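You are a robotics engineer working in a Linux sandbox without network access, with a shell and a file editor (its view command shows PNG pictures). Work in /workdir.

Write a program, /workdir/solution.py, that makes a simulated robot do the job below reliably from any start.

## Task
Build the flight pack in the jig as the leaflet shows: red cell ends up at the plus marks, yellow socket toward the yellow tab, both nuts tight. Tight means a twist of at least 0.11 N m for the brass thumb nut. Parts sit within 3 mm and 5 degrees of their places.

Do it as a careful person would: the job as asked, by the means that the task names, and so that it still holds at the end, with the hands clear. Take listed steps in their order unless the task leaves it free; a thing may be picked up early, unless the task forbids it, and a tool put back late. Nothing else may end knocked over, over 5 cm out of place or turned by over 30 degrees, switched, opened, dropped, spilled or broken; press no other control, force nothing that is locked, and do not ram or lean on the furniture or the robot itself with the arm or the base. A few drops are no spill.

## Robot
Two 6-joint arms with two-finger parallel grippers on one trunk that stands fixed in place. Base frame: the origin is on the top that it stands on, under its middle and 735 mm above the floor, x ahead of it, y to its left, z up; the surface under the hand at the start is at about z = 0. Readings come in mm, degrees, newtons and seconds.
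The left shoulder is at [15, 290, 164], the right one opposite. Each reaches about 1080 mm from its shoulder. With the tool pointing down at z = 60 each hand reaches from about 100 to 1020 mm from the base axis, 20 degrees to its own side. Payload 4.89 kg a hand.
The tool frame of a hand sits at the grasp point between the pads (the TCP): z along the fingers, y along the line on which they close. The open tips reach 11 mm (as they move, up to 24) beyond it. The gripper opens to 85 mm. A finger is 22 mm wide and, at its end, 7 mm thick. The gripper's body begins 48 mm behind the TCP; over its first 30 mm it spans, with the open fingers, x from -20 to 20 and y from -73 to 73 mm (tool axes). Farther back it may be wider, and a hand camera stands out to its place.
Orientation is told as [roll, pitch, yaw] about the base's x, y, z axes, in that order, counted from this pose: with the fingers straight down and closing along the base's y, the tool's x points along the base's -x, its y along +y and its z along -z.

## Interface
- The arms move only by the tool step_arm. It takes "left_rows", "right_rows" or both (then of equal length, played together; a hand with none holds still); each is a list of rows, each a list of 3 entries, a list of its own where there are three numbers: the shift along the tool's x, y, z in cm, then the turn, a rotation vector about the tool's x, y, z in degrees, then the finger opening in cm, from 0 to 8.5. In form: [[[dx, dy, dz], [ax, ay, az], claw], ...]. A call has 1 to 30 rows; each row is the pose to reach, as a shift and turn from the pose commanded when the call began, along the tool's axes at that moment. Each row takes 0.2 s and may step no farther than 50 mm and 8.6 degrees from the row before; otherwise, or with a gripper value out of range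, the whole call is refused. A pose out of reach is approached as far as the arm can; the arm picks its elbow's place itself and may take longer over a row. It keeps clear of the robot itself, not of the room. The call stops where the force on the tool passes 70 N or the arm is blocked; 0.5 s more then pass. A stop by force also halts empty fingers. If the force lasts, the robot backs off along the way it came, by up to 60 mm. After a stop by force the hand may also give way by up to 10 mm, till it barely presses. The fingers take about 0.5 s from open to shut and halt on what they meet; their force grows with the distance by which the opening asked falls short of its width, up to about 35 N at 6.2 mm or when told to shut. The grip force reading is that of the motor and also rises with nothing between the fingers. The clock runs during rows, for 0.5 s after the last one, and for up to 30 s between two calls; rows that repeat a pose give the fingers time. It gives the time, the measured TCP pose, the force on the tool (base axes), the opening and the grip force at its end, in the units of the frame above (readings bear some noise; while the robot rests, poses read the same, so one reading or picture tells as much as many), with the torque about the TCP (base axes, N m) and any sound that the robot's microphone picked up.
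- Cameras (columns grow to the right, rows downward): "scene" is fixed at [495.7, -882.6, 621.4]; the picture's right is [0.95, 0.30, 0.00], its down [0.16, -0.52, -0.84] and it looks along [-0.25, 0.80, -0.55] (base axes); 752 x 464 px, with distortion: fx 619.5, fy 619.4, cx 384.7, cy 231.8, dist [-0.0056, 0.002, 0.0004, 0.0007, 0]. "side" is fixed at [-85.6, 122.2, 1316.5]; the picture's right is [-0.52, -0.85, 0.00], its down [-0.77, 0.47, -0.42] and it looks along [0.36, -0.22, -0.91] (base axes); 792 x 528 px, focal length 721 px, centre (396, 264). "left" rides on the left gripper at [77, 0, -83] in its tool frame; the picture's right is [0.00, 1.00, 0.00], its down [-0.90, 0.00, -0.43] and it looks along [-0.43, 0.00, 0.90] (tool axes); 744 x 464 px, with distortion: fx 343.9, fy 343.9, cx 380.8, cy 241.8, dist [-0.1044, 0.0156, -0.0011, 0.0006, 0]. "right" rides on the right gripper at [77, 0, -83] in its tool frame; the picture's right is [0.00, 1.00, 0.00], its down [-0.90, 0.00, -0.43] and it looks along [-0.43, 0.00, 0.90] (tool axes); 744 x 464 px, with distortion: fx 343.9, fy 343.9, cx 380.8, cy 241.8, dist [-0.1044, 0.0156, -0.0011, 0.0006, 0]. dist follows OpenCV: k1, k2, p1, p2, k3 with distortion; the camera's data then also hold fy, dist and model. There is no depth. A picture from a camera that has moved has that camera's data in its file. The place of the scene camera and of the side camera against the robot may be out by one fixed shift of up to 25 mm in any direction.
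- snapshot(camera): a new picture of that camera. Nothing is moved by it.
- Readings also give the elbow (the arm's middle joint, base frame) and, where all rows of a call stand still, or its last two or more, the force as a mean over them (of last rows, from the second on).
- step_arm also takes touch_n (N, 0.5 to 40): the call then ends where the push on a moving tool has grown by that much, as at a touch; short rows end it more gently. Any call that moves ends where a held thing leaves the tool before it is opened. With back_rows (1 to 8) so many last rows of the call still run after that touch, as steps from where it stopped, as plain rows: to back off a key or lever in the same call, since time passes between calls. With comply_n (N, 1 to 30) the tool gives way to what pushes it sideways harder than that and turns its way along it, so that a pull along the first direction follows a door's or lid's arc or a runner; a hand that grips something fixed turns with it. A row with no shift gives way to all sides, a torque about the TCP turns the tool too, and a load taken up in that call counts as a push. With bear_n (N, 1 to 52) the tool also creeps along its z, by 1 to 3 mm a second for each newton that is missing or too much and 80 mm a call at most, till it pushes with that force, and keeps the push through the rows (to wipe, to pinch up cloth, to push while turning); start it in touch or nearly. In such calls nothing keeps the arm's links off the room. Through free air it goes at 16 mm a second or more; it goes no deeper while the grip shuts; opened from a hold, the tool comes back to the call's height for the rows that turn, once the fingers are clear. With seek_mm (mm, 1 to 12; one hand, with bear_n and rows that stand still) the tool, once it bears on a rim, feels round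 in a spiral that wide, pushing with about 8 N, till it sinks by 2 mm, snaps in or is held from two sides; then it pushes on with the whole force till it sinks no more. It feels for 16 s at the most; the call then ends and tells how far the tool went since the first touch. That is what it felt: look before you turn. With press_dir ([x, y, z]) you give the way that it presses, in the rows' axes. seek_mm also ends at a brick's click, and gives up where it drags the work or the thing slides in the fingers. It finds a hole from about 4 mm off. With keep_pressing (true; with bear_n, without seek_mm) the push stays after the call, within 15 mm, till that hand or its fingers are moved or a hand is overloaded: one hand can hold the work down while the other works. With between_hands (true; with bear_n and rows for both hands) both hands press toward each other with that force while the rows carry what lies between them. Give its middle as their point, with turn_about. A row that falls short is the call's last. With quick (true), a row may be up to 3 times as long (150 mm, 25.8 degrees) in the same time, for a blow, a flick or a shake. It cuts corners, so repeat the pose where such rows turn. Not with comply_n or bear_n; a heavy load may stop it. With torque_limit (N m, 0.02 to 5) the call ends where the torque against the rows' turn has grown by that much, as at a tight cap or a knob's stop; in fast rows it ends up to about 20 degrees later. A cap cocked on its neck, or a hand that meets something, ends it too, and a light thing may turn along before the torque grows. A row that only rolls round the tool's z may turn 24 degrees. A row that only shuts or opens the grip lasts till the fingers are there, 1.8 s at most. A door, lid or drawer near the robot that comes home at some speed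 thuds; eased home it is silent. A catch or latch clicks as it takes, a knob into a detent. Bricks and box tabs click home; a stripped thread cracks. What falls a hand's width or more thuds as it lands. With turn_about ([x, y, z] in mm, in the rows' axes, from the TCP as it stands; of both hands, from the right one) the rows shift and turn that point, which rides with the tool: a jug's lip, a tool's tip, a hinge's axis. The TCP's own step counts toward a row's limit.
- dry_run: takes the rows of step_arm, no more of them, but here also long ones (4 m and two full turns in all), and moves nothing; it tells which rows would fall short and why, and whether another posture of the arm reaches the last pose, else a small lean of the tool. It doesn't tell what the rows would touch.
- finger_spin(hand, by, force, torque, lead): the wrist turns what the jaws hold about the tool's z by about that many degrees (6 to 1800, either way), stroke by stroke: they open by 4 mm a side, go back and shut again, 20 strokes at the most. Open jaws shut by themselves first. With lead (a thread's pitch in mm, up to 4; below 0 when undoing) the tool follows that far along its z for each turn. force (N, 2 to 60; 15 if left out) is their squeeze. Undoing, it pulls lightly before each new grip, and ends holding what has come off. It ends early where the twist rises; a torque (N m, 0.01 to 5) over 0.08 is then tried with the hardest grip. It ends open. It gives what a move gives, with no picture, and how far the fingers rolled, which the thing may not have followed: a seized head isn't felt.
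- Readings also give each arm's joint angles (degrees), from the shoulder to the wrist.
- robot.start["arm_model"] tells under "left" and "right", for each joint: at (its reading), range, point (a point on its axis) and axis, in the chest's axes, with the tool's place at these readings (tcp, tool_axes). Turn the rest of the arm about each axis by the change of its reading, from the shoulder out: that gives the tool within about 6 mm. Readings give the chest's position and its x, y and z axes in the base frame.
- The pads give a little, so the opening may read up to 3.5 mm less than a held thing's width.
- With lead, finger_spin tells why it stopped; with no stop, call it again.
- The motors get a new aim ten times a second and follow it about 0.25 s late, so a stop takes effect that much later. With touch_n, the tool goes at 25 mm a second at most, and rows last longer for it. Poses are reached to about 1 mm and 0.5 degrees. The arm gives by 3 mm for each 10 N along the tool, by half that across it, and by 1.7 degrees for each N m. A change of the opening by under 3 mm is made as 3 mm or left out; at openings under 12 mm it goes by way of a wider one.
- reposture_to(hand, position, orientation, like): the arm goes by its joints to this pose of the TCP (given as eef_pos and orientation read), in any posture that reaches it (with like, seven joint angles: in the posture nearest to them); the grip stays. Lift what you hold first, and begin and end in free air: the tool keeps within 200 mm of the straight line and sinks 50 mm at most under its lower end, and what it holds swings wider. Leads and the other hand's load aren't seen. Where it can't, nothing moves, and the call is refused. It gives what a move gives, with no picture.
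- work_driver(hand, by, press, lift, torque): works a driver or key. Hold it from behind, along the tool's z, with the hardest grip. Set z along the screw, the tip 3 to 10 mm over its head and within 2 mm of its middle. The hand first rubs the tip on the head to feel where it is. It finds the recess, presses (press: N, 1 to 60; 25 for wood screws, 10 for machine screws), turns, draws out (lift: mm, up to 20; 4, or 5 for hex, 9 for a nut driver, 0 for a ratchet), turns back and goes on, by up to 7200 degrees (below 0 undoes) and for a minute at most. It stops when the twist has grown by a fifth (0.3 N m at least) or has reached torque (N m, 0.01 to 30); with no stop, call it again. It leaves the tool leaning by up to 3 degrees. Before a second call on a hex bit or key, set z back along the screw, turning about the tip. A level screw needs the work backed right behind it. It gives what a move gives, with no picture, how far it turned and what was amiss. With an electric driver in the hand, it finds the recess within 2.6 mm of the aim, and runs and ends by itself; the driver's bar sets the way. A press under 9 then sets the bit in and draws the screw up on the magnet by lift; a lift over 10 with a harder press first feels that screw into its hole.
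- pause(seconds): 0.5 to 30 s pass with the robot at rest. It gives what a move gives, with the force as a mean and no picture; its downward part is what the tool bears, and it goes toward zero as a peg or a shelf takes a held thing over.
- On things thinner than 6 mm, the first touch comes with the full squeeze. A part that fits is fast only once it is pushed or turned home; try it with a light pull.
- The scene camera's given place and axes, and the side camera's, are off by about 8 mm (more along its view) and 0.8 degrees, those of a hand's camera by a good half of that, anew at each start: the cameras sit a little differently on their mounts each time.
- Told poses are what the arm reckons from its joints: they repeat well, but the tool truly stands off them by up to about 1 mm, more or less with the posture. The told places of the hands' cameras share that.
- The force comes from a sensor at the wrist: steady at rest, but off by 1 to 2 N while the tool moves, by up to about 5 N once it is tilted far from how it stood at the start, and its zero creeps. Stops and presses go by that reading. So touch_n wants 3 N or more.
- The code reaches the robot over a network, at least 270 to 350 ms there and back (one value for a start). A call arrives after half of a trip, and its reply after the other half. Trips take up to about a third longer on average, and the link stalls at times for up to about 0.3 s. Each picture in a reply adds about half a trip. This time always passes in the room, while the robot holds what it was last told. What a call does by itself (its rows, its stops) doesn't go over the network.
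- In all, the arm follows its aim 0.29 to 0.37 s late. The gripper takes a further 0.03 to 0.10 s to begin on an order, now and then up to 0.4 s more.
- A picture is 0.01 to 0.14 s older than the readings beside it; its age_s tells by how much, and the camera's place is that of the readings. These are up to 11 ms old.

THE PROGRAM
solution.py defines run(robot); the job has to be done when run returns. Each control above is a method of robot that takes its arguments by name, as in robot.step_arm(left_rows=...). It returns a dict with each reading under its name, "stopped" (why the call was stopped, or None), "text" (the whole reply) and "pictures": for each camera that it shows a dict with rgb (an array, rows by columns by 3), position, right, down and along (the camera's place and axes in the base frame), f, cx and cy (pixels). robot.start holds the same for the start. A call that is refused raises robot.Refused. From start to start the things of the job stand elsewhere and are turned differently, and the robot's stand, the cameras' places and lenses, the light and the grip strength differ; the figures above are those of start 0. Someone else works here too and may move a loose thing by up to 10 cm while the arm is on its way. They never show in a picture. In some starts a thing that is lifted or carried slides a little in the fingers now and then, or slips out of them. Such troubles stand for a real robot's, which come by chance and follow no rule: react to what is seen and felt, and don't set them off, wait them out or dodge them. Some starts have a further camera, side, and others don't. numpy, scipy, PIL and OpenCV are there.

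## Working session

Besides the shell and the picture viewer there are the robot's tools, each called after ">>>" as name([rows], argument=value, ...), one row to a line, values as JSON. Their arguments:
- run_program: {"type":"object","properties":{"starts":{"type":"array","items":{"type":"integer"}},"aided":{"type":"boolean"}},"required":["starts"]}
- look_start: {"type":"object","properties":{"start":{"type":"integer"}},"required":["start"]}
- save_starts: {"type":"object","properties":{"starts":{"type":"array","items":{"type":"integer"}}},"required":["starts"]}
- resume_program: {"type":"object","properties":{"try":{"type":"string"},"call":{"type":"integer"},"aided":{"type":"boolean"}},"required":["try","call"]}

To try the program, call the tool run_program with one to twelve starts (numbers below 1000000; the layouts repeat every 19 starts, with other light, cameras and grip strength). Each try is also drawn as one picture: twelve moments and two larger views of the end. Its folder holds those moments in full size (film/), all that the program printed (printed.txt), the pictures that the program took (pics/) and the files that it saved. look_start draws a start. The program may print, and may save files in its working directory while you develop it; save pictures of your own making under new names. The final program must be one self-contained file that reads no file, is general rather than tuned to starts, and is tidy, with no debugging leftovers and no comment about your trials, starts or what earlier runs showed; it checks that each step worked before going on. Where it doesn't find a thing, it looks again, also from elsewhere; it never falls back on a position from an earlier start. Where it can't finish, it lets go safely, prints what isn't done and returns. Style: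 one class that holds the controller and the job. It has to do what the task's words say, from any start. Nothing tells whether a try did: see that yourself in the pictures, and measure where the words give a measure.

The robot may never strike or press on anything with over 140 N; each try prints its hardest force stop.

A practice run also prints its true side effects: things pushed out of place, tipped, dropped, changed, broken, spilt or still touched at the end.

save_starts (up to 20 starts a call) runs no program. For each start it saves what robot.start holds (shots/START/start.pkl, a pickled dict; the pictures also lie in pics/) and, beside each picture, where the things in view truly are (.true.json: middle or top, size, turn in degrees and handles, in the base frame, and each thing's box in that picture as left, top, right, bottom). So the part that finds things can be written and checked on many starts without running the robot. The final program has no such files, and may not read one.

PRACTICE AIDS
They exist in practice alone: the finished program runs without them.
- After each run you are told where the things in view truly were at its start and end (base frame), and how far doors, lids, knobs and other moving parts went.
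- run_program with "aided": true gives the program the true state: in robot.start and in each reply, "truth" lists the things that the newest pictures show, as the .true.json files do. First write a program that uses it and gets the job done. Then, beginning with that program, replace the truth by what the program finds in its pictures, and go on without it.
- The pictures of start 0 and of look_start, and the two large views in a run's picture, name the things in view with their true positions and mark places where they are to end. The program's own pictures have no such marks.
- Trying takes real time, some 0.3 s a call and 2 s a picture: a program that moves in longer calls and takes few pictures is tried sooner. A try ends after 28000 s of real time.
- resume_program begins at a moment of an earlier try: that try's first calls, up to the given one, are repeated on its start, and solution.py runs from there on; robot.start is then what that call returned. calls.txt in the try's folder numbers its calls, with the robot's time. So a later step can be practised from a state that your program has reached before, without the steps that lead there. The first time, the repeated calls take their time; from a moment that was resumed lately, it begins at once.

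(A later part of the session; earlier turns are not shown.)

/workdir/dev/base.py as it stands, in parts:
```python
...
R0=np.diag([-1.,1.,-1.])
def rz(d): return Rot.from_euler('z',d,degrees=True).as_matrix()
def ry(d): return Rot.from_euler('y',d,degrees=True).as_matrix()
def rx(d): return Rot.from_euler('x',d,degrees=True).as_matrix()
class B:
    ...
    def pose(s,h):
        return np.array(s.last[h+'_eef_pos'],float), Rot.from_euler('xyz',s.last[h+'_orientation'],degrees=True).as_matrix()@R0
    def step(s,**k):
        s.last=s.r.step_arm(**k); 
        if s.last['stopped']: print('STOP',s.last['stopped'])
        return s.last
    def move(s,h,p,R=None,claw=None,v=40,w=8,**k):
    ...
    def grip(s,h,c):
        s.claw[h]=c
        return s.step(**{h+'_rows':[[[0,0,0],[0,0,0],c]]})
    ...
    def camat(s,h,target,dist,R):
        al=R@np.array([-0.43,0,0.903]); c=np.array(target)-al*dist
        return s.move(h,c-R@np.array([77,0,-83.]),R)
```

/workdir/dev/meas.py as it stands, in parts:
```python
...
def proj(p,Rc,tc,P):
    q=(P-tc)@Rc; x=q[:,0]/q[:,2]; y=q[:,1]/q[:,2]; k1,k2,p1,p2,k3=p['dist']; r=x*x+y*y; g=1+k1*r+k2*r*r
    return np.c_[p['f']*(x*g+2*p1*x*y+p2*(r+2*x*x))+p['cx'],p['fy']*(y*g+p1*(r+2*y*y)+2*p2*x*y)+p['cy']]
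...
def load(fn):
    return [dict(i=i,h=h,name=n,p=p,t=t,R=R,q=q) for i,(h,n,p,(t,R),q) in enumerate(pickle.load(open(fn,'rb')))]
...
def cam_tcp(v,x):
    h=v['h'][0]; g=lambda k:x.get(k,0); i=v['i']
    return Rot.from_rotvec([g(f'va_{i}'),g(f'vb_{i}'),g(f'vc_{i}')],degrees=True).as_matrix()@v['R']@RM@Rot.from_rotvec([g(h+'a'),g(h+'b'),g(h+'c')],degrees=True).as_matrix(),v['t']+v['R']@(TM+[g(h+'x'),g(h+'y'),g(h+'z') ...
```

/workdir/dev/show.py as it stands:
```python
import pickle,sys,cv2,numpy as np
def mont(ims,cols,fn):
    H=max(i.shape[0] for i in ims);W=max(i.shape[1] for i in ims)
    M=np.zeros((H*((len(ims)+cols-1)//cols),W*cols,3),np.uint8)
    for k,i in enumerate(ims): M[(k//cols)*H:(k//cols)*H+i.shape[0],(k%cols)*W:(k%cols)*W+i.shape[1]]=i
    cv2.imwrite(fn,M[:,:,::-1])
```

```bash
cd /workdir; cut -c1-900 runs/004_start0/printed.txt | grep -v -e '^left_' -e '^chest' | head -75
```

```text
move 2.2 [350.0, -479.9, 330.1] [0.0, -0.2, -0.1] [-0.4, -0.4, -0.4] 85.2 0.1 None
move 4.4 [329.1, -479.9, 100.7] [0.1, 0.1, -0.1] [0.1, -0.2, -0.2] 85.2 0.1 None
pause 5.7 [329.1, -479.8, 100.4] [0.0, 0.0, -0.1] [0.1, -0.1, -0.3] 85.2 0.1 None
pause 7.1 [329.1, -479.8, 100.4] [0.0, 0.0, -0.1] [0.1, 0.0, -0.3] 85.2 0.1 None
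pause 8.4 [329.1, -479.8, 100.4] [0.0, 0.0, -0.1] [0.1, 0.1, -0.2] 85.2 0.0 None
zero 9.7 [329.1, -479.8, 100.4] [0.0, 0.0, -0.1] [0.0, 0.0, -0.3] 85.2 0.1 None
zero 10.9 [329.1, -479.8, 100.4] [0.0, 0.0, -0.1] [0.1, -0.1, -0.3] 85.2 0.1 None
y0.02 12.2 [329.1, -479.8, 100.4] [0.0, 0.0, -0.1] [0.2, 0.1, 0.0] 85.2 0.1 None
y0.02 13.4 [329.1, -479.8, 100.4] [0.0, 0.0, -0.1] [0.0, 0.2, 0.0] 85.2 0.0 None
y0.02 14.7 [329.1, -479.8, 100.4] [0.0, 0.0, -0.1] [0.3, 0.0, -0.2] 85.2 0.2 None
y-0.02 15.9 [329.1, -479.8, 100.4] [0.0, 0.0, -0.1] [0.2, 0.0, -0.2] 85.2 0.0 None
y-0.02 17.1 [329.1, -479.8, 100.4] [0.0, 0.0, -0.1] [0.1, -0.1, -0.4] 85.2 0.0 None
y-0.02 18.4 [329.1, -479.8, 100.4] [0.0, 0.0, -0.1] [0.2, 0.1, -0.3] 85.2 0.1 None
y0.05 19.6 [329.1, -479.8, 100.4] [0.0, 0.0, -0.1] [0.1, 0.1, -0.3] 85.2 0.0 None
y-0.05 20.9 [329.1, -479.8, 100.4] [0.0, 0.0, -0.1] [0.0, 0.1, -0.3] 85.2 0.1 None
y0.1 22.1 [329.1, -479.8, 100.4] [0.0, 0.0, -0.1] [0.3, 0.1, -0.3] 85.2 0.1 None
y-0.1 23.4 [329.1, -479.8, 100.4] [0.0, 0.0, -0.1] [0.3, 0.0, -0.3] 85.2 0.0 None
y0.3 24.6 [329.0, -477.3, 100.5] [0.0, 0.0, -0.1] [-0.1, -0.2, -0.1] 85.2 0.1 None
y-0.3 25.9 [328.9, -480.4, 100.3] [0.0, 0.0, -0.1] [0.0, 0.2, -0.3] 85.2 0.1 None
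a0.2 27.1 [328.9, -480.4, 100.3] [0.0, 0.0, -0.1] [0.3, 0.1, -0.4] 85.2 0.0 None
a0.2 28.4 [329.0, -480.3, 100.2] [-0.6, 0.4, -0.1] [0.2, 0.3, -0.4] 85.2 0.0 None
a-0.2 29.6 [329.1, -480.3, 100.2] [-0.1, 0.5, -0.1] [-0.1, 0.1, -0.1] 85.2 0.1 None
a-0.2 30.9 [329.0, -480.4, 100.3] [-0.1, 0.5, -0.1] [0.1, 0.0, 0.0] 85.2 0.0 None
move 32.1 [329.9, -480.0, 100.4] [0.1, -0.3, 0.4] [0.2, 0.2, -0.3] 85.2 0.1 None
move 33.4 [330.1, -480.1, 99.3] [0.0, 0.2, -0.1] [-0.3, 0.1, 0.0] 85.2 0.0 None
move 34.6 [330.2, -479.9, 100.1] [0.1, -0.3, 0.0] [-0.2, -0.1, -0.4] 85.2 0.1 None
claw8.5 37.3 [329.4, -479.3, 35.4] [-0.1, 0.1, -0.1] [0.1, 0.0, -0.4] 85.2 0.0 None
STOP stopped in row 16 (right hand): the force on the tool changed by as much as was asked; the commanded pose now lies on the row's line, as far along as the tool got
  touch 41.9 [330.0, -480.6, 10.7] [0.0, 0.1, 0.0] [-0.2, -0.4, 0.9] 85.2 1.0 stopped in row 16 (right hand): the force on the tool changed by as much as was asked; the commanded pose now lies on the row's line, as far along as the tool got
  pause 43.3 [330.0, -480.5, 10.8] [0.0, 0.1, 0.0] [-0.2, -0.5, 0.4] 85.2 0.1 None
claw7 46.4 [330.0, -479.7, 34.5] [0.0, 0.1, 0.0] [0.1, -0.4, -0.7] 70.4 0.0 None
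STOP stopped in row 12 (right hand): the force on the tool changed by as much as was asked; the commanded pose now lies on the row's line, as far along as the tool got
  touch 50.2 [330.1, -480.1, 16.2] [0.0, 0.1, -0.1] [0.4, -0.4, 0.7] 70.4 0.1 stopped in row 12 (right hand): the force on the tool changed by as much as was asked; the commanded pose now lies on the row's line, as far along as the tool got
  pause 51.5 [330.1, -480.1, 16.2] [0.0, 0.1, -0.1] [0.4, -0.3, 0.2] 70.4 0.0 None
claw5.5 54.8 [329.7, -479.8, 34.6] [0.0, 0.1, -0.1] [-0.2, 0.2, -0.5] 55.2 0.1 None
STOP stopped in row 10 (right hand): the force on the tool changed by as much as was asked; the commanded pose now lies on the row's line, as far along as the tool got
  touch 58.2 [329.8, -479.7, 20.0] [0.1, -0.3, -0.1] [0.2, 0.7, 1.1] 55.2 0.2 stopped in row 10 (right hand): the force on the tool changed by as much as was asked; the commanded pose now lies on the row's line, as far along as the tool got
  pause 59.6 [329.8, -479.8, 20.1] [0.1, -0.4, -0.1] [0.2, 0.6, 0.8] 55.2 0.0 None
claw4.9 62.8 [330.4, -480.2, 34.8] [0.0, 0.1, 0.4] [0.1, -0.2, -0.4] 49.2 0.1 None
STOP stopped in row 9 (right hand): the force on the tool changed by as much as was asked; the commanded pose now lies on the row's line, as far along as the tool got
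  touch 66.2 [330.4, -480.2, 20.8] [0.0, 0.1, 0.0] [0.2, 0.3, 0.7] 49.2 0.1 stopped in row 9 (right hand): the force on the tool changed by as much as was asked; the commanded pose now lies on the row's line, as far along as the tool got
  pause 67.5 [330.5, -480.2, 20.8] [0.0, 0.1, -0.1] [-0.2, 0.4, 0.2] 49.2 0.1 None
claw3.5 70.7 [329.5, -480.3, 35.0] [0.0, 0.1, -0.1] [0.1, 0.0, -0.5] 35.2 0.0 None
STOP stopped in row 9 (right hand): the force on the tool changed by as much as was asked; the commanded pose now lies on the row's line, as far along as the tool got
  touch 73.9 [330.0, -480.2, 22.9] [0.0, 0.1, -0.1] [0.2, 0.3, 0.8] 35.2 0.0 stopped in row 9 (right hand): the force on the tool changed by as much as was asked; the commanded pose now lies on the row's line, as far along as the tool got
  pause 75.2 [330.0, -480.2, 22.9] [0.0, 0.1, -0.1] [0.1, 0.3, 0.4] 35.2 0.0 None
claw2.1 78.4 [329.8, -480.2, 35.0] [0.1, -0.4, 0.3] [0.1, 0.5, -0.5] 20.8 0.0 None
STOP stopped in row 8 (right hand): the force on the tool changed by as much as was asked; the commanded pose now lies on the row's line, as far along as the tool got
  touch 81.5 [330.5, -479.7, 23.9] [0.0, 0.2, 0.3] [0.0, 0.0, 0.8] 20.8 0.0 stopped in row 8 (right hand): the force on the tool changed by as much as was asked; the commanded pose now lies on the row's line, as far along as the tool got
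  pause 82.9 [330.5, -479.7, 23.9] [0.0, 0.2, 0.3] [-0.3, 0.2, 0.0] 20.8 0.1 None
claw1.4 86.1 [329.4, -479.5, 34.9] [-0.2, -0.3, -0.2] [0.1, 0.1, -0.5] 13.6 0.0 None
STOP stopped in row 8 (right hand): the force on the tool changed by as much as was asked; the commanded pose now lies on the row's line, as far along as the tool got
  touch 89.0 [329.5, -480.1, 24.1] [-0.2, -0.3, -0.2] [0.0, 0.4, 0.6] 13.6 0.2 stopped in row 8 (right hand): the force on the tool changed by as much as was asked; the commanded pose now lies on the row's line, as far along as the tool got
  pause 90.4 [329.4, -480.1, 24.2] [-0.2, -0.3, -0.2] [0.1, 0.4, 0.4] 13.6 0.1 None
claw0 93.6 [330.4, -480.0, 34.8] [0.1, 0.3, 0.3] [0.2, 0.3, -0.3] 0.0 28.1 None
STOP stopped in row 8 (right hand): the force on the tool changed by as much as was asked; the commanded pose now lies on the row's line, as far along as the tool got
  touch 96.6 [330.9, -480.2, 23.7] [0.1, 0.3, 0.3] [0.5, 0.0, 0.4] 0.0 28.1 stopped in row 8 (right hand): the force on the tool changed by as much as was asked; the commanded pose now lies on the row's line, as far along as the tool got
  pause 98.0 [330.8, -480.1, 23.7] [0.1, 0.3, 0.3] [0.4, 0.2, 0.5] 0.0 28.1 None
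time: 98.0
right_eef_pos: [330.8, -480.1, 23.7]
right_orientation: [0.1, 0.3, 0.3]
right_ft_force: [0.4, 0.2, 0.5]
right_mean force: [0.43, 0.18, 0.43]
right_ft_torque: [-0.04, 0.05, -0.02]
right_opening: 0.0
right_finger_force: 28.1
right_joint angles: [-41.3, -12.5, 0.0, 155.4, 142.6, 90.1, -41.6]
right_elbow: [-4.9, -353.8, 579.1]
up 99.4 [329.0, -480.1, 99.5] [0.2, -0.3, -0.2] [-0.1, 0.2, -0.3] 0.0 27.9 None
{'stopped': None, 'text': 'right hand would fall short: row 1 (row 1: joint 3 at its end (1 is at the shoulder); short by 372.0 mm and 0.0 degrees; no clear posture reaches the last pose from here)', 'right hand would fall short': 'row 1 (row 1: joint 3 at its end (1 is at the shoulder); short by 372.0 mm and 0.0 degrees; no clear posture reaches the last pose from here)', 'pictures': {}}
{'stopped': None, 'text': "right hand would fall short: row 1, 2, 3 (row 1: the arm would meet the robot's body; short by 121.0 mm and 0.0 degrees; no clear posture reaches the last pose from here)", 'right hand would fall short': "row 1, 2, 3 (row 1: the arm would meet the robot's body; short by 121.0 mm and 0.0 degrees; no clear posture reaches the last pose from here)", 'pictures': {}}
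{'stopped': None, 'text': 'right hand would fall short: row 1, 2 (row 1: joint 6 at its end (1 is at the shoulder); short by 2.0 mm and 36.0 degrees; another posture of the arm reaches the last pose)', 'right hand would fall short': 'row 1, 2 (row 1: joint 6 at its end (1 is at the shoulder); short by 2.0 mm and 36.0 degrees; another posture of the arm reaches the last pose)', 'pictures': {}}
{'stopped': None, 'text': 'every row is in reach', 'every row is in reach': '', 'pictures': {}}
```

```bash
cd /workdir; cat dev/base.py > solution.py; cat >> solution.py <<'EOF'
def run(robot):
    b=B(robot); h='right'; log=[]; rng=np.random.default_rng(0); np.set_printoptions(precision=2,suppress=True)
    cmd=list(b.pose(h)); cmd[1]=R0
    def go(p,R,v=40,w=8,hold=0,t=''):
        p0,Ra=cmd; d=Ra.T@(np.array(p,float)-p0); rv=Rot.from_matrix(Ra.T@R).as_rotvec(degrees=True)
        n=max(1,int(np.ceil(max(np.linalg.norm(d)/v,np.linalg.norm(rv)/w))))
        rows=[[list(d*i/n/10),list(rv*i/n),8.5] for i in list(range(1,n+1))+[n]*hold]
        b.step(right_rows=rows); cmd[:]=np.array(p,float),R
        q,Rq=b.pose(h); print(t,np.array(p)-p0,'err',q-p,Rot.from_matrix(Rq@R.T).as_rotvec(degrees=True))
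    go([350,-480,330],R0); go([350,-200,330],R0)
    c=np.array([330,-100,170.]); R=rz(-90)@R0
    go(c,R)
    for s in (30,10,4,2):
        for i in range(4):
            d=rng.normal(size=3); go(c+d/np.linalg.norm(d)*s,R,t=f's{s}'); go(c,R,t='   back',hold=2)
    for i in range(3):
        go(c+[0,0,20],R,t='up'); go(c,R,v=2,t='slowdown')
    for i in range(10): go(c+[.3*(i+1),0,0],R,t='creep')
    for i in range(5): go(c+[.3*i,0,3],R,t='hop'); go(c+[.3*i,0,0],R,t='   down')
    for i in range(8): go(c,rx(.15*i)@R,t='tilt')
EOF
```

```text
(no output)
```

>>> run_program(starts=[0], aided=true)

```text
start 0: the program ran to its end; ended at 103 s after 69 calls; force stops 0; side effects: none; picture: runs/005_start0/film.png
truly, at the start (base frame, mm): black cell carrier middle [288.0, -265.0, 49.0], turned 127.0 degrees; green contact board middle [149.0, -167.0, 8.0], turned 29.0 degrees; orange pack cover middle [431.0, -348.0, 38.0], turned -137.0 degrees; green lithium cell middle [151.0, 109.0, 35.0], turned 49.0 degrees; green lithium cell middle [290.0, 135.0, 40.0], turned -40.0 degrees; green lithium cell middle [344.0, 160.0, 40.0], turned 89.0 degrees; green lithium cell middle [290.0, 83.0, 40.0], turned 60.0 degrees; green lithium cell middle [419.0, 198.0, 35.0], turned -68.0 degrees; green lithium cell middle [350.0, 83.0, 40.0], turned 160.0 degrees; brass thumb nut middle [91.0, -58.0, 9.0], turned -19.0 degrees; brass thumb nut middle [204.0, -83.0, 9.0], turned 125.0 degrees; leaflet middle [623.0, -3.0, 133.0], turned -82.0 degrees; blue cell stand middle [320.0, 135.0, 12.0], turned -90.0 degrees
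truly, at the end (base frame, mm): black cell carrier middle [288.0, -265.0, 49.0], turned 127.0 degrees; green contact board middle [149.0, -167.0, 8.0], turned 29.0 degrees; orange pack cover middle [431.0, -348.0, 38.0], turned -137.0 degrees; green lithium cell middle [151.0, 109.0, 35.0], turned 49.0 degrees; green lithium cell middle [290.0, 135.0, 40.0], turned -40.0 degrees; green lithium cell middle [344.0, 160.0, 40.0], turned 89.0 degrees; green lithium cell middle [290.0, 83.0, 40.0], turned 60.0 degrees; green lithium cell middle [419.0, 198.0, 35.0], turned -68.0 degrees; green lithium cell middle [350.0, 83.0, 40.0], turned 160.0 degrees; brass thumb nut middle [91.0, -58.0, 9.0], turned -19.0 degrees; brass thumb nut middle [204.0, -83.0, 9.0], turned 125.0 degrees; leaflet middle [623.0, -3.0, 133.0], turned -82.0 degrees; blue cell stand middle [320.0, 135.0, 12.0], turned -90.0 degrees
-0.8  -0.61] err [ 0.57  0.1  -0.19] [0.1 0.1 0.1]
   back [3.87 0.8  0.61] err [0.5 0.7 0.4] [0.1 0.2 0.1]
s4 [3.17 1.26 2.08] err [0.33 0.34 0.42] [0.1 0.2 0.1]
   back [-3.17 -1.26 -2.08] err [0.5 0.6 0.6] [0.1 0.2 0.1]
s2 [-1.27 -0.25  1.52] err [0.17 0.45 0.28] [0.1 0.1 0.1]
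   back [ 1.27  0.25 -1.52] err [0.5 0.6 0.1] [0.1 0.2 0.1]
s2 [ 1.21 -1.02  1.23] err [0.69 0.02 0.07] [0.1 0.2 0.1]
   back [-1.21  1.02 -1.23] err [0.4 0.7 0.5] [0.1 0.2 0.1]
s2 [1.71 0.99 0.34] err [ 0.79  0.31 -0.04] [0.1 0.2 0.1]
   back [-1.71 -0.99 -0.34] err [0.4 0.8 0.5] [0.1 0.2 0.1]
s2 [-0.25  1.18  1.59] err [0.55 0.52 0.51] [0.1 0.2 0.1]
   back [ 0.25 -1.18 -1.59] err [0.7 0.2 0.2] [0.1 0.2 0.1]
up [ 0.  0. 20.] err [0.6 0.2 0.2] [0.2 0.1 0.1]
slowdown [  0.   0. -20.] err [0.5 0.2 0. ] [0.1 0.2 0.1]
up [ 0.  0. 20.] err [0.2 0.1 0.2] [0.2 0.1 0.1]
slowdown [  0.   0. -20.] err [ 0.3  0.3 -0.1] [0.1 0.2 0.1]
up [ 0.  0. 20.] err [0.5 0.5 0.7] [0.2 0.1 0.1]
slowdown [  0.   0. -20.] err [0.4 0.4 0.4] [0.1 0.2 0.1]
creep [0.3 0.  0. ] err [0.1 0.4 0.5] [0.1 0.2 0.1]
creep [0.3 0.  0. ] err [-0.2  0.4  0.5] [0.1 0.2 0.1]
creep [0.3 0.  0. ] err [0.6 0.8 0.4] [0.1 0.2 0.1]
creep [0.3 0.  0. ] err [0.2 0.8 0.4] [0.1 0.2 0.1]
creep [0.3 0.  0. ] err [-0.1  0.8  0.4] [0.1 0.2 0.1]
creep [0.3 0.  0. ] err [0.7 0.  0.5] [0.1 0.2 0.1]
creep [0.3 0.  0. ] err [0.2 0.1 0.5] [0.1 0.2 0.1]
creep [0.3 0.  0. ] err [0.7 0.6 0.3] [0.1 0.2 0.1]
creep [0.3 0.  0. ] err [0.  0.5 0.3] [0.1 0.2 0.1]
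creep [0.3 0.  0. ] err [-0.3  0.5  0.3] [0.1 0.2 0.1]
hop [-3.  0.  3.] err [ 0.9 -0.1  0.5] [0.1 0.1 0.1]
   down [ 0.  0. -3.] err [0.4 1.1 0.3] [0.1 0.2 0.1]
hop [0.3 0.  3. ] err [ 0.2 -0.1  0.3] [0.1 0.2 0.1]
   down [ 0.  0. -3.] err [0.5 0.  0.3] [0.1 0.2 0.1]
hop [0.3 0.  3. ] err [ 0.  -0.2  0.3] [0.1 0.2 0.1]
   down [ 0.  0. -3.] err [ 0.1 -0.1  0.4] [0.1 0.2 0.1]
hop [0.3 0.  3. ] err [0.9 0.2 0.3] [0.1 0.2 0.1]
   down [ 0.  0. -3.] err [0.8 0.3 0.3] [0.1 0.2 0.1]
hop [0.3 0.  3. ] err [0.6 0.2 0.4] [0.1 0.2 0.1]
   down [ 0.  0. -3.] err [0.5 0.3 0.4] [0.1 0.2 0.1]
tilt [-1.2  0.   0. ] err [0.7 0.  0.4] [0.1 0.1 0.1]
tilt [0. 0. 0.] err [0.7 0.  0.4] [-0.05  0.2   0.1 ]
tilt [0. 0. 0.] err [0.7 0.  0.4] [-0.2  0.2  0.1]
tilt [0. 0. 0.] err [0.7 0.  0.4] [-0.35  0.2   0.1 ]
tilt [0. 0. 0.] err [0.5 0.5 0.3] [-0.   0.3  0.1]
tilt [0. 0. 0.] err [0.5 0.5 0.3] [-0.15  0.3   0.1 ]
tilt [0. 0. 0.] err [0.3 0.5 0.3] [-0.1 -0.2  0.1]
tilt [0. 0. 0.] err [0.5 0.4 0.3] [0.15 0.   0.1 ]
```

```bash
cd /workdir; head -20 runs/005_start0/printed.txt
```

```text
 [-231.5   18.3   16.4] err [0.4 0.8 0.1] [-0.  -0.2 -0.1]
 [  0. 280.   0.] err [-0.3  0.2  0.4] [-0.2  0.  -0.1]
 [ -20.  100. -160.] err [0.1 0.2 0.1] [-0.   0.1 -0. ]
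s30 [ 5.66 -5.95 28.85] err [0.54 0.05 0.25] [0.2 0.1 0.1]
   back [ -5.66   5.95 -28.85] err [0.5 0.3 0.6] [0.1 0.2 0.1]
s30 [  4.81 -24.54  16.57] err [-0.11  0.34  0.13] [0.3 0.1 0.1]
   back [ -4.81  24.54 -16.57] err [-0.1  0.3  0.9] [0.1 0.1 0.1]
s30 [ 22.25  16.16 -12.01] err [0.25 0.14 0.61] [0.1 0.2 0.1]
   back [-22.25 -16.16  12.01] err [0.7 0.9 0.3] [0.1 0.1 0.1]
s30 [-26.9  -13.25   0.88] err [0.9  0.45 0.32] [0.2 0.1 0.1]
   back [26.9  13.25 -0.88] err [0.5 0.3 0.2] [0.1 0.2 0.1]
s10 [-8.78 -0.83 -4.71] err [0.78 0.33 0.71] [0.1 0.1 0.1]
   back [8.78 0.83 4.71] err [ 0.4  0.  -0.1] [0.1 0.2 0.1]
s10 [-7.58 -5.64 -3.28] err [0.78 0.54 0.48] [0.2 0.1 0.1]
   back [7.58 5.64 3.28] err [0.  0.3 0.1] [0.1 0.2 0.1]
s10 [ 3.65  9.24 -1.14] err [0.45 0.36 0.24] [0.1 0.2 0.1]
   back [-3.65 -9.24  1.14] err [0.2 1.  0. ] [0.1 0.2 0.1]
s10 [ 8.76 -4.26  2.25] err [0.34 0.06 0.35] [0.2 0.2 0.1]
   back [-8.76  4.26 -2.25] err [ 0.3 -0.4  0.4] [0.1 0.2 0.1]
s4 [ 3.08  0.32 -2.53] err [0.62 0.48 0.13] [0.1 0.2 0.1]
```

```bash
cd /workdir; cat dev/base.py > solution.py; cat >> solution.py <<'EOF'
def run(robot):
    b=B(robot); log=[]
    def snap(h,name): log.append((h,name,b.snap(h),b.pose(h),(b.pose('left'),b.last['left_opening'])))
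    b.move('left',[350,250,330],R0); b.move('right',[350,-300,330],R0)
    b.move('left',[330,60,200],R0)
    R=rz(90)@ry(-50)@R0
    for yaw in (0,90):
        b.move('left',[330,60,200],rz(yaw)@R0)
        b.camat('right',[330,60,250],270,R)
        for c in (8.5,5.5,3.0,2.1):
            b.grip('left',c); snap('right',f'g{yaw}_{c}')
            if yaw==0: break
    b.move('right',[350,-300,330],R0); b.move('left',[330,500,330],R0,claw=8.5)
    def ok(h,p,R):
        p0,Ra=b.pose(h); rows=[]
        for q,Rq in (([p[0],p[1],200],R),(p,R)):
            rows.append([list(Ra.T@(np.array(q)-p0)/10),list(Rot.from_matrix(Ra.T@Rq).as_rotvec(degrees=True)),5])
        t=robot.dry_run(**{h+'_rows':rows})['text']; return t
    for z in (35,82):
        for yaw in (0,80,-80,160):
            for lean in (0,15,30):
                o=''
                for r in (150,170,190,210,230):
                    t=ok('right',[60+r*np.cos(.5),-420+r*np.sin(.5),z],rz(28)@ry(lean)@rz(yaw)@R0)
                    o+= '.' if 'every' in t else ('B' if 'body' in t else 'J')+('1' if 'row 1,' in t or 'row 1 ' in t else '')
                    o+=' '
                print(z,yaw,lean,o)
    pickle.dump(log,open('views.pkl','wb'))
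EOF
```

```text
(no output)
```

>>> run_program(starts=[0], aided=true)

```text
start 0: the program ran to its end; ended at 76 s after 139 calls; force stops 0; side effects: none; picture: runs/006_start0/film.png
truly, at the start (base frame, mm): black cell carrier middle [288.0, -265.0, 49.0], turned 127.0 degrees; green contact board middle [149.0, -167.0, 8.0], turned 29.0 degrees; orange pack cover middle [431.0, -348.0, 38.0], turned -137.0 degrees; green lithium cell middle [151.0, 109.0, 35.0], turned 49.0 degrees; green lithium cell middle [290.0, 135.0, 40.0], turned -40.0 degrees; green lithium cell middle [344.0, 160.0, 40.0], turned 89.0 degrees; green lithium cell middle [290.0, 83.0, 40.0], turned 60.0 degrees; green lithium cell middle [419.0, 198.0, 35.0], turned -68.0 degrees; green lithium cell middle [350.0, 83.0, 40.0], turned 160.0 degrees; brass thumb nut middle [91.0, -58.0, 9.0], turned -19.0 degrees; brass thumb nut middle [204.0, -83.0, 9.0], turned 125.0 degrees; leaflet middle [623.0, -3.0, 133.0], turned -82.0 degrees; blue cell stand middle [320.0, 135.0, 12.0], turned -90.0 degrees
truly, at the end (base frame, mm): black cell carrier middle [288.0, -265.0, 49.0], turned 127.0 degrees; green contact board middle [149.0, -167.0, 8.0], turned 29.0 degrees; orange pack cover middle [431.0, -348.0, 38.0], turned -137.0 degrees; green lithium cell middle [151.0, 109.0, 35.0], turned 49.0 degrees; green lithium cell middle [290.0, 135.0, 40.0], turned -40.0 degrees; green lithium cell middle [344.0, 160.0, 40.0], turned 89.0 degrees; green lithium cell middle [290.0, 83.0, 40.0], turned 60.0 degrees; green lithium cell middle [419.0, 198.0, 35.0], turned -68.0 degrees; green lithium cell middle [350.0, 83.0, 40.0], turned 160.0 degrees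; brass thumb nut middle [91.0, -58.0, 9.0], turned -19.0 degrees; brass thumb nut middle [204.0, -83.0, 9.0], turned 125.0 degrees
35 0 0 B1 B1 B B B 
35 0 15 B1 . . . . 
35 0 30 . . . . . 
35 80 0 B1 B1 B B B 
35 80 15 B . . . . 
35 80 30 . . . . . 
35 -80 0 B1 B1 B B B 
35 -80 15 B . . . . 
35 -80 30 . . . . . 
35 160 0 B1 B1 B B B 
35 160 15 B . . . . 
35 160 30 . . J J1 J1 
82 0 0 B1 B1 B . . 
82 0 15 B1 . . . . 
82 0 30 . . . . . 
82 80 0 B1 B1 B . . 
82 80 15 B . . . . 
82 80 30 . . . . . 
82 -80 0 B1 B1 B . . 
82 -80 15 B . . . . 
82 -80 30 . . . . . 
82 160 0 B1 B1 B . . 
82 160 15 B . . . . 
82 160 30 . . J J1 J1
```

```bash
cd /workdir; cat > dev/m3.py <<'EOF'
import sys;sys.path.insert(0,'dev')
from meas import *
from show import mont
cal={'rx': 1.4, 'ry': -4.98, 'rz': -9.06, 'ra': 0.41, 'rb': -0.08, 'rc': -0.08, 'lx': 1.49, 'ly': 1.73, 'lz': -6.27, 'la': -0.2, 'lb': -0.37, 'lc': -0.45}
L=load('runs/006_start0/views.pkl'); ims=[]
for v in [L[0],L[1],L[2],L[3]]:
    (t,R),op=v['q']; s=.4
    A,Z=np.meshgrid(np.arange(-110,130,s),np.arange(-190,40,s))
    P=np.c_[A.ravel(),0*A.ravel(),Z.ravel()] if v['name'].startswith('g0') else np.c_[0*A.ravel()+11,A.ravel(),Z.ravel()]
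    uv=proj(v['p'],*cam_tcp(v,cal),P@R.T+t).reshape(*A.shape,2).astype(np.float32); im=cv2.remap(v['p']['rgb'],uv[...,0],uv[...,1],cv2.INTER_CUBIC); im=(255*(im/255)**.6).astype(np.uint8)
    for a in range(-100,130,20): cv2.line(im,(int((a+110)/s),0),(int((a+110)/s),1000),(255,0,0) if a==0 else (0,200,0),1); cv2.putText(im,str(a),(int((a+110)/s),12),0,.4,(255,255,0))
    for a in range(-180,40,20): cv2.line(im,(0,int((a+190)/s)),(1000,int((a+190)/s)),(255,0,0) if a==0 else (0,200,0),1); cv2.putText(im,str(a),(0,int((a+190)/s)),0,.4,(255,255,0))
    ims.append(im)
mont(ims,2,'v/a.png')
EOF
python3 dev/m3.py
```

```text
(no output)
```

View /workdir/v/a.png

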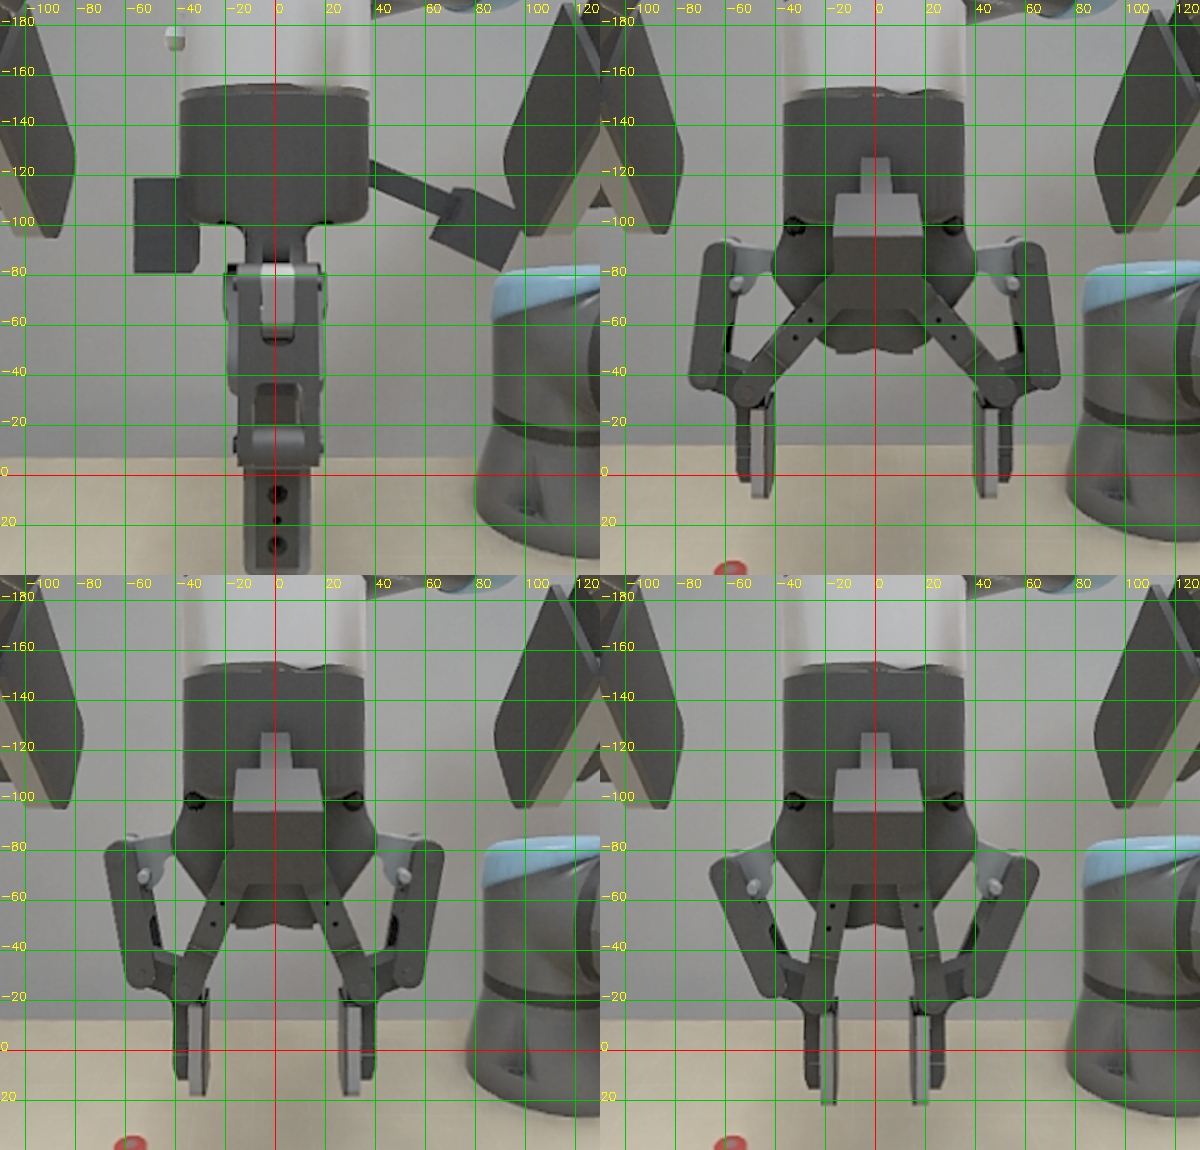

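```bash
cd /workdir; cat dev/base.py > solution.py; cat >> solution.py <<'EOF'
def run(robot):
    b=B(robot); log=[]
    for h,s in (('left',1),('right',-1)):
        p,R=b.pose(h); b.move(h,[p[0],p[1],350],R0); b.move(h,[340,s*560,350],R0)
    for h,s in (('left',1),('right',-1)):
        for x,y,lean in ((330,380,20),(290,130,20),(470,80,20),(480,340,20)):
            b.move(h,[x,s*y,330],ry(lean)@R0); b.last=robot.pause(seconds=.5)
            log.append((h,'survey',b.snap(h),b.pose(h),b.last[h+'_joint angles']))
        b.move(h,[340,s*560,350],R0)
    pickle.dump(log,open('views.pkl','wb'))
    pickle.dump(robot.start['truth'],open('truth.pkl','wb'))
EOF
```

```text
(no output)
```

>>> run_program(starts=[1,2,6,11,14,15], aided=true)

```text
start 1: the program ran to its end; ended at 48 s after 30 calls; force stops 0; side effects: none; picture: runs/007_start1/film.png
truly, at the start (base frame, mm): black cell carrier middle [137.0, -144.0, 49.0], turned -170.0 degrees; green contact board middle [455.0, -191.0, 8.0], turned 135.0 degrees; orange pack cover middle [390.0, -352.0, 38.0], turned 61.0 degrees; green lithium cell middle [348.0, 289.0, 35.0], turned 43.0 degrees; green lithium cell middle [255.0, 123.0, 40.0], turned -42.0 degrees; green lithium cell middle [470.0, 106.0, 35.0], turned -76.0 degrees; green lithium cell middle [253.0, 71.0, 40.0], turned 58.0 degrees; green lithium cell middle [324.0, 231.0, 10.0], turned 177.0 degrees; green lithium cell middle [313.0, 69.0, 40.0], turned 158.0 degrees; brass thumb nut middle [261.0, -88.0, 9.0], turned -151.0 degrees; brass thumb nut middle [189.0, -36.0, 9.0], turned -123.0 degrees; leaflet middle [639.0, -102.0, 133.0], turned -94.0 degrees; blue cell stand middle [285.0, 122.0, 12.0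], turned -92.0 degrees
truly, at the end (base frame, mm): black cell carrier middle [137.0, -144.0, 49.0], turned -170.0 degrees; green contact board middle [455.0, -191.0, 8.0], turned 135.0 degrees; orange pack cover middle [390.0, -352.0, 38.0], turned 61.0 degrees; green lithium cell middle [348.0, 289.0, 35.0], turned 43.0 degrees; green lithium cell middle [255.0, 123.0, 40.0], turned -42.0 degrees; green lithium cell middle [470.0, 106.0, 35.0], turned -76.0 degrees; green lithium cell middle [253.0, 71.0, 40.0], turned 58.0 degrees; green lithium cell middle [324.0, 231.0, 10.0], turned 177.0 degrees; green lithium cell middle [313.0, 69.0, 40.0], turned 158.0 degrees; brass thumb nut middle [261.0, -88.0, 9.0], turned -151.0 degrees; brass thumb nut middle [189.0, -36.0, 9.0], turned -123.0 degrees

start 2: the program ran to its end; ended at 46 s after 30 calls; force stops 0; side effects: none; picture: runs/007_start2/film.png
truly, at the start (base frame, mm): black cell carrier middle [253.0, -118.0, 49.0], turned 7.0 degrees; green contact board middle [227.0, -223.0, 8.0], turned 70.0 degrees; orange pack cover middle [548.0, -292.0, 38.0], turned 173.0 degrees; green lithium cell middle [221.0, 408.0, 35.0], turned 132.0 degrees; green lithium cell middle [217.0, 292.0, 40.0], turned -50.0 degrees; green lithium cell middle [276.0, 281.0, 40.0], turned 0.0 degrees; green lithium cell middle [207.0, 241.0, 40.0], turned 50.0 degrees; green lithium cell middle [473.0, 413.0, 35.0], turned -58.0 degrees; green lithium cell middle [267.0, 230.0, 40.0], turned 150.0 degrees; brass thumb nut middle [276.0, 36.0, 9.0], turned 171.0 degrees; brass thumb nut middle [320.0, -49.0, 9.0], turned 70.0 degrees; leaflet middle [609.0, 157.0, 133.0], turned -87.0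 degrees
truly, at the end (base frame, mm): black cell carrier middle [253.0, -118.0, 49.0], turned 7.0 degrees; green contact board middle [227.0, -223.0, 8.0], turned 70.0 degrees; orange pack cover middle [548.0, -292.0, 38.0], turned 173.0 degrees; green lithium cell middle [221.0, 408.0, 35.0], turned 132.0 degrees; green lithium cell middle [217.0, 292.0, 40.0], turned -50.0 degrees; green lithium cell middle [276.0, 281.0, 40.0], turned 0.0 degrees; green lithium cell middle [207.0, 241.0, 40.0], turned 50.0 degrees; green lithium cell middle [473.0, 413.0, 35.0], turned -58.0 degrees; green lithium cell middle [267.0, 230.0, 40.0], turned 150.0 degrees; brass thumb nut middle [276.0, 36.0, 9.0], turned 171.0 degrees; brass thumb nut middle [320.0, -49.0, 9.0], turned 70.0 degrees

start 6: the program ran to its end; ended at 46 s after 30 calls; force stops 0; side effects: none; picture: runs/007_start6/film.png
truly, at the start (base frame, mm): black cell carrier middle [105.0, -144.0, 49.0], turned 103.0 degrees; green contact board middle [271.0, -176.0, 8.0], turned 15.0 degrees; orange pack cover middle [376.0, -217.0, 38.0], turned 91.0 degrees; green lithium cell middle [178.0, 165.0, 35.0], turned 165.0 degrees; green lithium cell middle [306.0, 160.0, 40.0], turned -39.0 degrees; green lithium cell middle [502.0, 142.0, 35.0], turned 54.0 degrees; green lithium cell middle [308.0, 108.0, 40.0], turned 61.0 degrees; green lithium cell middle [542.0, 239.0, 35.0], turned -27.0 degrees; green lithium cell middle [368.0, 109.0, 40.0], turned 161.0 degrees; brass thumb nut middle [261.0, 57.0, 9.0], turned 155.0 degrees; brass thumb nut middle [302.0, 6.0, 9.0], turned -111.0 degrees; leaflet middle [660.0, -158.0, 133.0], turned -75.0 degrees; blue cell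 stand middle [336.0, 161.0, 12.0], turned -89.0 degrees
truly, at the end (base frame, mm): black cell carrier middle [105.0, -144.0, 49.0], turned 103.0 degrees; green contact board middle [271.0, -176.0, 8.0], turned 15.0 degrees; orange pack cover middle [376.0, -217.0, 38.0], turned 91.0 degrees; green lithium cell middle [178.0, 165.0, 35.0], turned 165.0 degrees; green lithium cell middle [306.0, 160.0, 40.0], turned -39.0 degrees; green lithium cell middle [502.0, 142.0, 35.0], turned 54.0 degrees; green lithium cell middle [308.0, 108.0, 40.0], turned 61.0 degrees; green lithium cell middle [542.0, 239.0, 35.0], turned -27.0 degrees; green lithium cell middle [368.0, 109.0, 40.0], turned 161.0 degrees; brass thumb nut middle [261.0, 57.0, 9.0], turned 155.0 degrees; brass thumb nut middle [302.0, 6.0, 9.0], turned -111.0 degrees

start 11: the program ran to its end; ended at 48 s after 30 calls; force stops 0; side effects: none; picture: runs/007_start11/film.png
truly, at the start (base frame, mm): black cell carrier middle [158.0, -301.0, 49.0], turned 157.0 degrees; green contact board middle [494.0, -152.0, 8.0], turned -46.0 degrees; orange pack cover middle [478.0, -306.0, 38.0], turned -91.0 degrees; green lithium cell middle [344.0, 279.0, 10.0], turned -2.0 degrees; green lithium cell middle [325.0, 166.0, 40.0], turned -45.0 degrees; green lithium cell middle [487.0, 176.0, 35.0], turned 63.0 degrees; green lithium cell middle [321.0, 114.0, 40.0], turned 55.0 degrees; green lithium cell middle [380.0, 276.0, 10.0], turned -1.0 degrees; green lithium cell middle [381.0, 109.0, 40.0], turned 155.0 degrees; brass thumb nut middle [316.0, -76.0, 9.0], turned -80.0 degrees; brass thumb nut middle [247.0, -15.0, 9.0], turned -167.0 degrees; blue cell stand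 middle [355.0, 164.0, 12.0], turned -95.0 degrees; leaflet middle [701.0, -30.0, 133.0], turned -94.0 degrees
truly, at the end (base frame, mm): black cell carrier middle [252.0, -374.0, 49.0], turned 173.0 degrees; green contact board middle [494.0, -152.0, 8.0], turned -46.0 degrees; orange pack cover middle [478.0, -306.0, 38.0], turned -91.0 degrees; green lithium cell middle [344.0, 279.0, 10.0], turned -2.0 degrees; green lithium cell middle [325.0, 166.0, 40.0], turned -45.0 degrees; green lithium cell middle [487.0, 176.0, 35.0], turned 63.0 degrees; green lithium cell middle [321.0, 114.0, 40.0], turned 55.0 degrees; green lithium cell middle [380.0, 276.0, 10.0], turned -1.0 degrees; green lithium cell middle [381.0, 109.0, 40.0], turned 155.0 degrees; brass thumb nut middle [316.0, -76.0, 9.0], turned -80.0 degrees; brass thumb nut middle [247.0, -15.0, 9.0], turned -167.0 degrees

start 14: the program ran to its end; ended at 47 s after 30 calls; force stops 0; side effects: none; picture: runs/007_start14/film.png
truly, at the start (base frame, mm): black cell carrier middle [334.0, -136.0, 49.0], turned 102.0 degrees; green contact board middle [477.0, 47.0, 8.0], turned 114.0 degrees; orange pack cover middle [526.0, -237.0, 38.0], turned -137.0 degrees; green lithium cell middle [233.0, 174.0, 35.0], turned -164.0 degrees; green lithium cell middle [355.0, 266.0, 40.0], turned -33.0 degrees; green lithium cell middle [541.0, 217.0, 35.0], turned 82.0 degrees; green lithium cell middle [362.0, 214.0, 40.0], turned 67.0 degrees; green lithium cell middle [486.0, 397.0, 35.0], turned -166.0 degrees; green lithium cell middle [422.0, 222.0, 40.0], turned 167.0 degrees; brass thumb nut middle [242.0, -13.0, 9.0], turned 70.0 degrees; brass thumb nut middle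 [276.0, 70.0, 9.0], turned 86.0 degrees; leaflet middle [700.0, 85.0, 133.0], turned -87.0 degrees; blue cell stand middle [385.0, 270.0, 12.0], turned -83.0 degrees
truly, at the end (base frame, mm): black cell carrier middle [334.0, -136.0, 49.0], turned 102.0 degrees; green contact board middle [477.0, 47.0, 8.0], turned 114.0 degrees; orange pack cover middle [526.0, -237.0, 38.0], turned -137.0 degrees; green lithium cell middle [233.0, 174.0, 35.0], turned -164.0 degrees; green lithium cell middle [355.0, 266.0, 40.0], turned -33.0 degrees; green lithium cell middle [541.0, 217.0, 35.0], turned 82.0 degrees; green lithium cell middle [362.0, 214.0, 40.0], turned 67.0 degrees; green lithium cell middle [486.0, 397.0, 35.0], turned -166.0 degrees; green lithium cell middle [422.0, 222.0, 40.0], turned 167.0 degrees; brass thumb nut middle [242.0, -13.0, 9.0], turned 70.0 degrees; brass thumb nut middle [276.0, 70.0, 9.0], turned 86.0 degrees

start 15: the program ran to its end; ended at 49 s after 30 calls; force stops 0; side effects: none; picture: runs/007_start15/film.png
truly, at the start (base frame, mm): black cell carrier middle [152.0, -18.0, 49.0], turned -13.0 degrees; green contact board middle [162.0, -230.0, 8.0], turned -48.0 degrees; orange pack cover middle [430.0, -122.0, 38.0], turned -152.0 degrees; green lithium cell middle [296.0, 425.0, 35.0], turned -156.0 degrees; green lithium cell middle [289.0, 213.0, 40.0], turned -26.0 degrees; green lithium cell middle [453.0, 216.0, 35.0], turned -117.0 degrees; green lithium cell middle [301.0, 162.0, 40.0], turned 74.0 degrees; green lithium cell middle [307.0, 366.0, 35.0], turned -68.0 degrees; green lithium cell middle [360.0, 177.0, 40.0], turned 174.0 degrees; brass thumb nut middle [173.0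, 50.0, 9.0], turned 78.0 degrees; brass thumb nut middle [211.0, 72.0, 9.0], turned 30.0 degrees; leaflet middle [681.0, 80.0, 133.0], turned -83.0 degrees; blue cell stand middle [318.0, 220.0, 12.0], turned -76.0 degrees
truly, at the end (base frame, mm): black cell carrier middle [152.0, -18.0, 49.0], turned -13.0 degrees; green contact board middle [162.0, -230.0, 8.0], turned -48.0 degrees; orange pack cover middle [430.0, -122.0, 38.0], turned -152.0 degrees; green lithium cell middle [296.0, 425.0, 35.0], turned -156.0 degrees; green lithium cell middle [289.0, 213.0, 40.0], turned -26.0 degrees; green lithium cell middle [453.0, 216.0, 35.0], turned -117.0 degrees; green lithium cell middle [301.0, 162.0, 40.0], turned 74.0 degrees; green lithium cell middle [307.0, 366.0, 35.0], turned -68.0 degrees; green lithium cell middle [360.0, 177.0, 40.0], turned 174.0 degrees; brass thumb nut middle [173.0, 50.0, 9.0], turned 78.0 degrees; brass thumb nut middle [211.0, 72.0, 9.0], turned 30.0 degrees
```

```bash
cd /workdir; ls runs/007_start11/film; python3 -c "
import sys,glob;sys.path.insert(0,'dev')
from show import *
f=sorted(glob.glob('runs/007_start11/film/*'))
ims=[cv2.imread(x)[:,:,::-1] for x in f[:4]]
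mont(ims,2,'v/a.png')
"; head -8 runs/007_start11/calls.txt
```

```text
00_0s.png
01_6s.png
02_6s.png
03_13s.png
04_20s.png
05_25s.png
06_25s.png
07_30s.png
08_36s.png
09_43s.png
10_43s.png
11_48s.png
1 1.4 s step_arm
2 4.6 s step_arm
3 6.3 s step_arm
4 9.1 s step_arm
5 11.2 s step_arm
6 12.6 s pause
7 12.9 s snapshot
8 15.6 s step_arm
```

View /workdir/v/a.png

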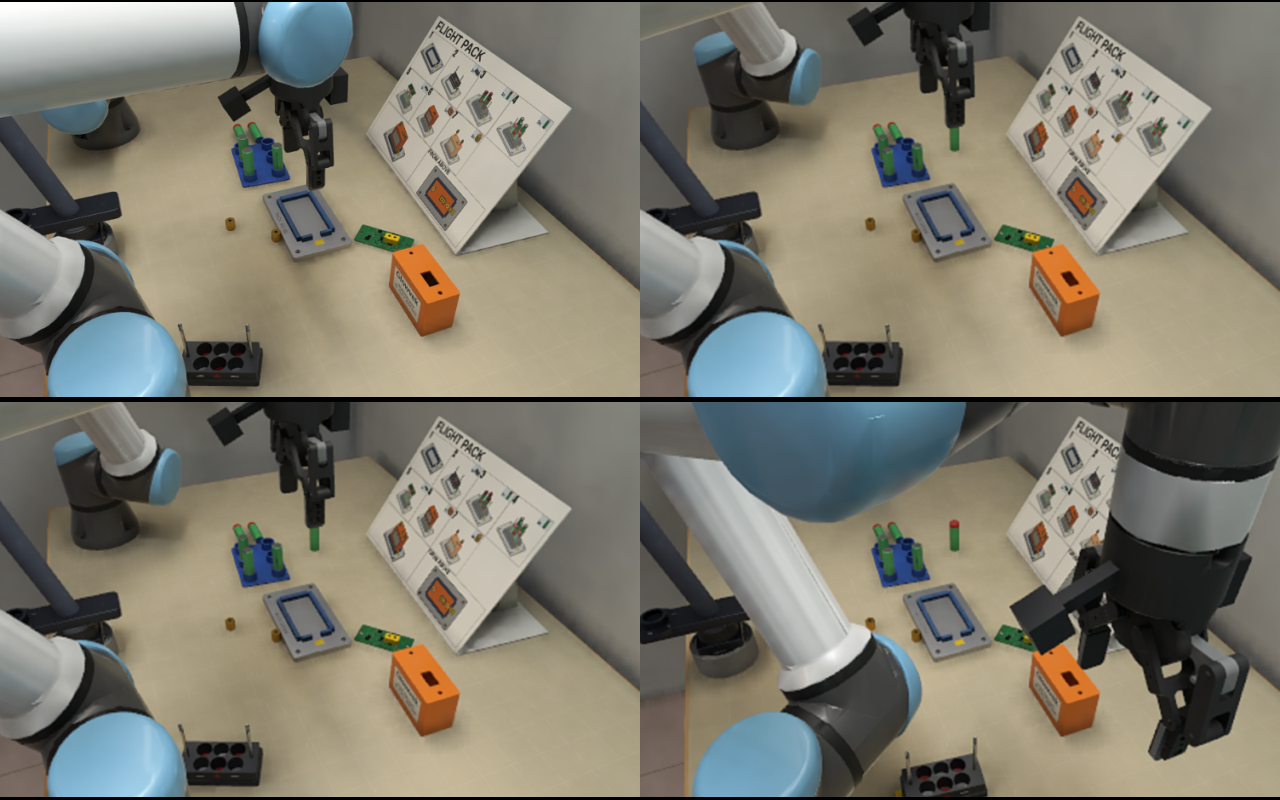

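```bash
cd /workdir; python3 -c "
import sys;sys.path.insert(0,'dev')
from meas import *
from show import *
ims=[]
for s,i in ((1,1),(2,5),(6,5),(11,2),(14,1),(15,5)):
    ims.append(load(f'runs/007_start{s}/views.pkl')[i]['p']['rgb'])
mont(ims,2,'v/a.png')
for s in (1,2,6,11,14,15):
    print(s,[tuple(np.median(v['p']['rgb'][60:280,150:600].reshape(-1,3),0).astype(int).tolist()) for v in load(f'runs/007_start{s}/views.pkl')])
"
```

```text
1 [(134, 122, 103), (175, 159, 135), (184, 168, 143), (152, 138, 115), (194, 192, 171), (190, 187, 166), (177, 174, 155), (179, 175, 155)]
2 [(116, 108, 86), (161, 151, 119), (167, 158, 127), (132, 124, 98), (151, 140, 109), (169, 157, 123), (184, 170, 133), (179, 166, 131)]
6 [(153, 129, 97), (181, 154, 114), (193, 165, 128), (178, 152, 116), (173, 150, 114), (156, 135, 102), (156, 133, 101), (166, 142, 109)]
11 [(149, 145, 121), (183, 176, 145), (181, 175, 149), (145, 140, 118), (166, 156, 131), (167, 157, 132), (175, 164, 137), (177, 165, 139)]
14 [(156, 146, 122), (198, 185, 156), (173, 162, 138), (173, 162, 140), (249, 237, 203), (255, 254, 232), (254, 248, 213), (254, 252, 217)]
15 [(116, 110, 97), (151, 145, 127), (145, 135, 123), (119, 114, 103), (122, 120, 105), (136, 133, 117), (135, 131, 116), (138, 134, 120)]
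```

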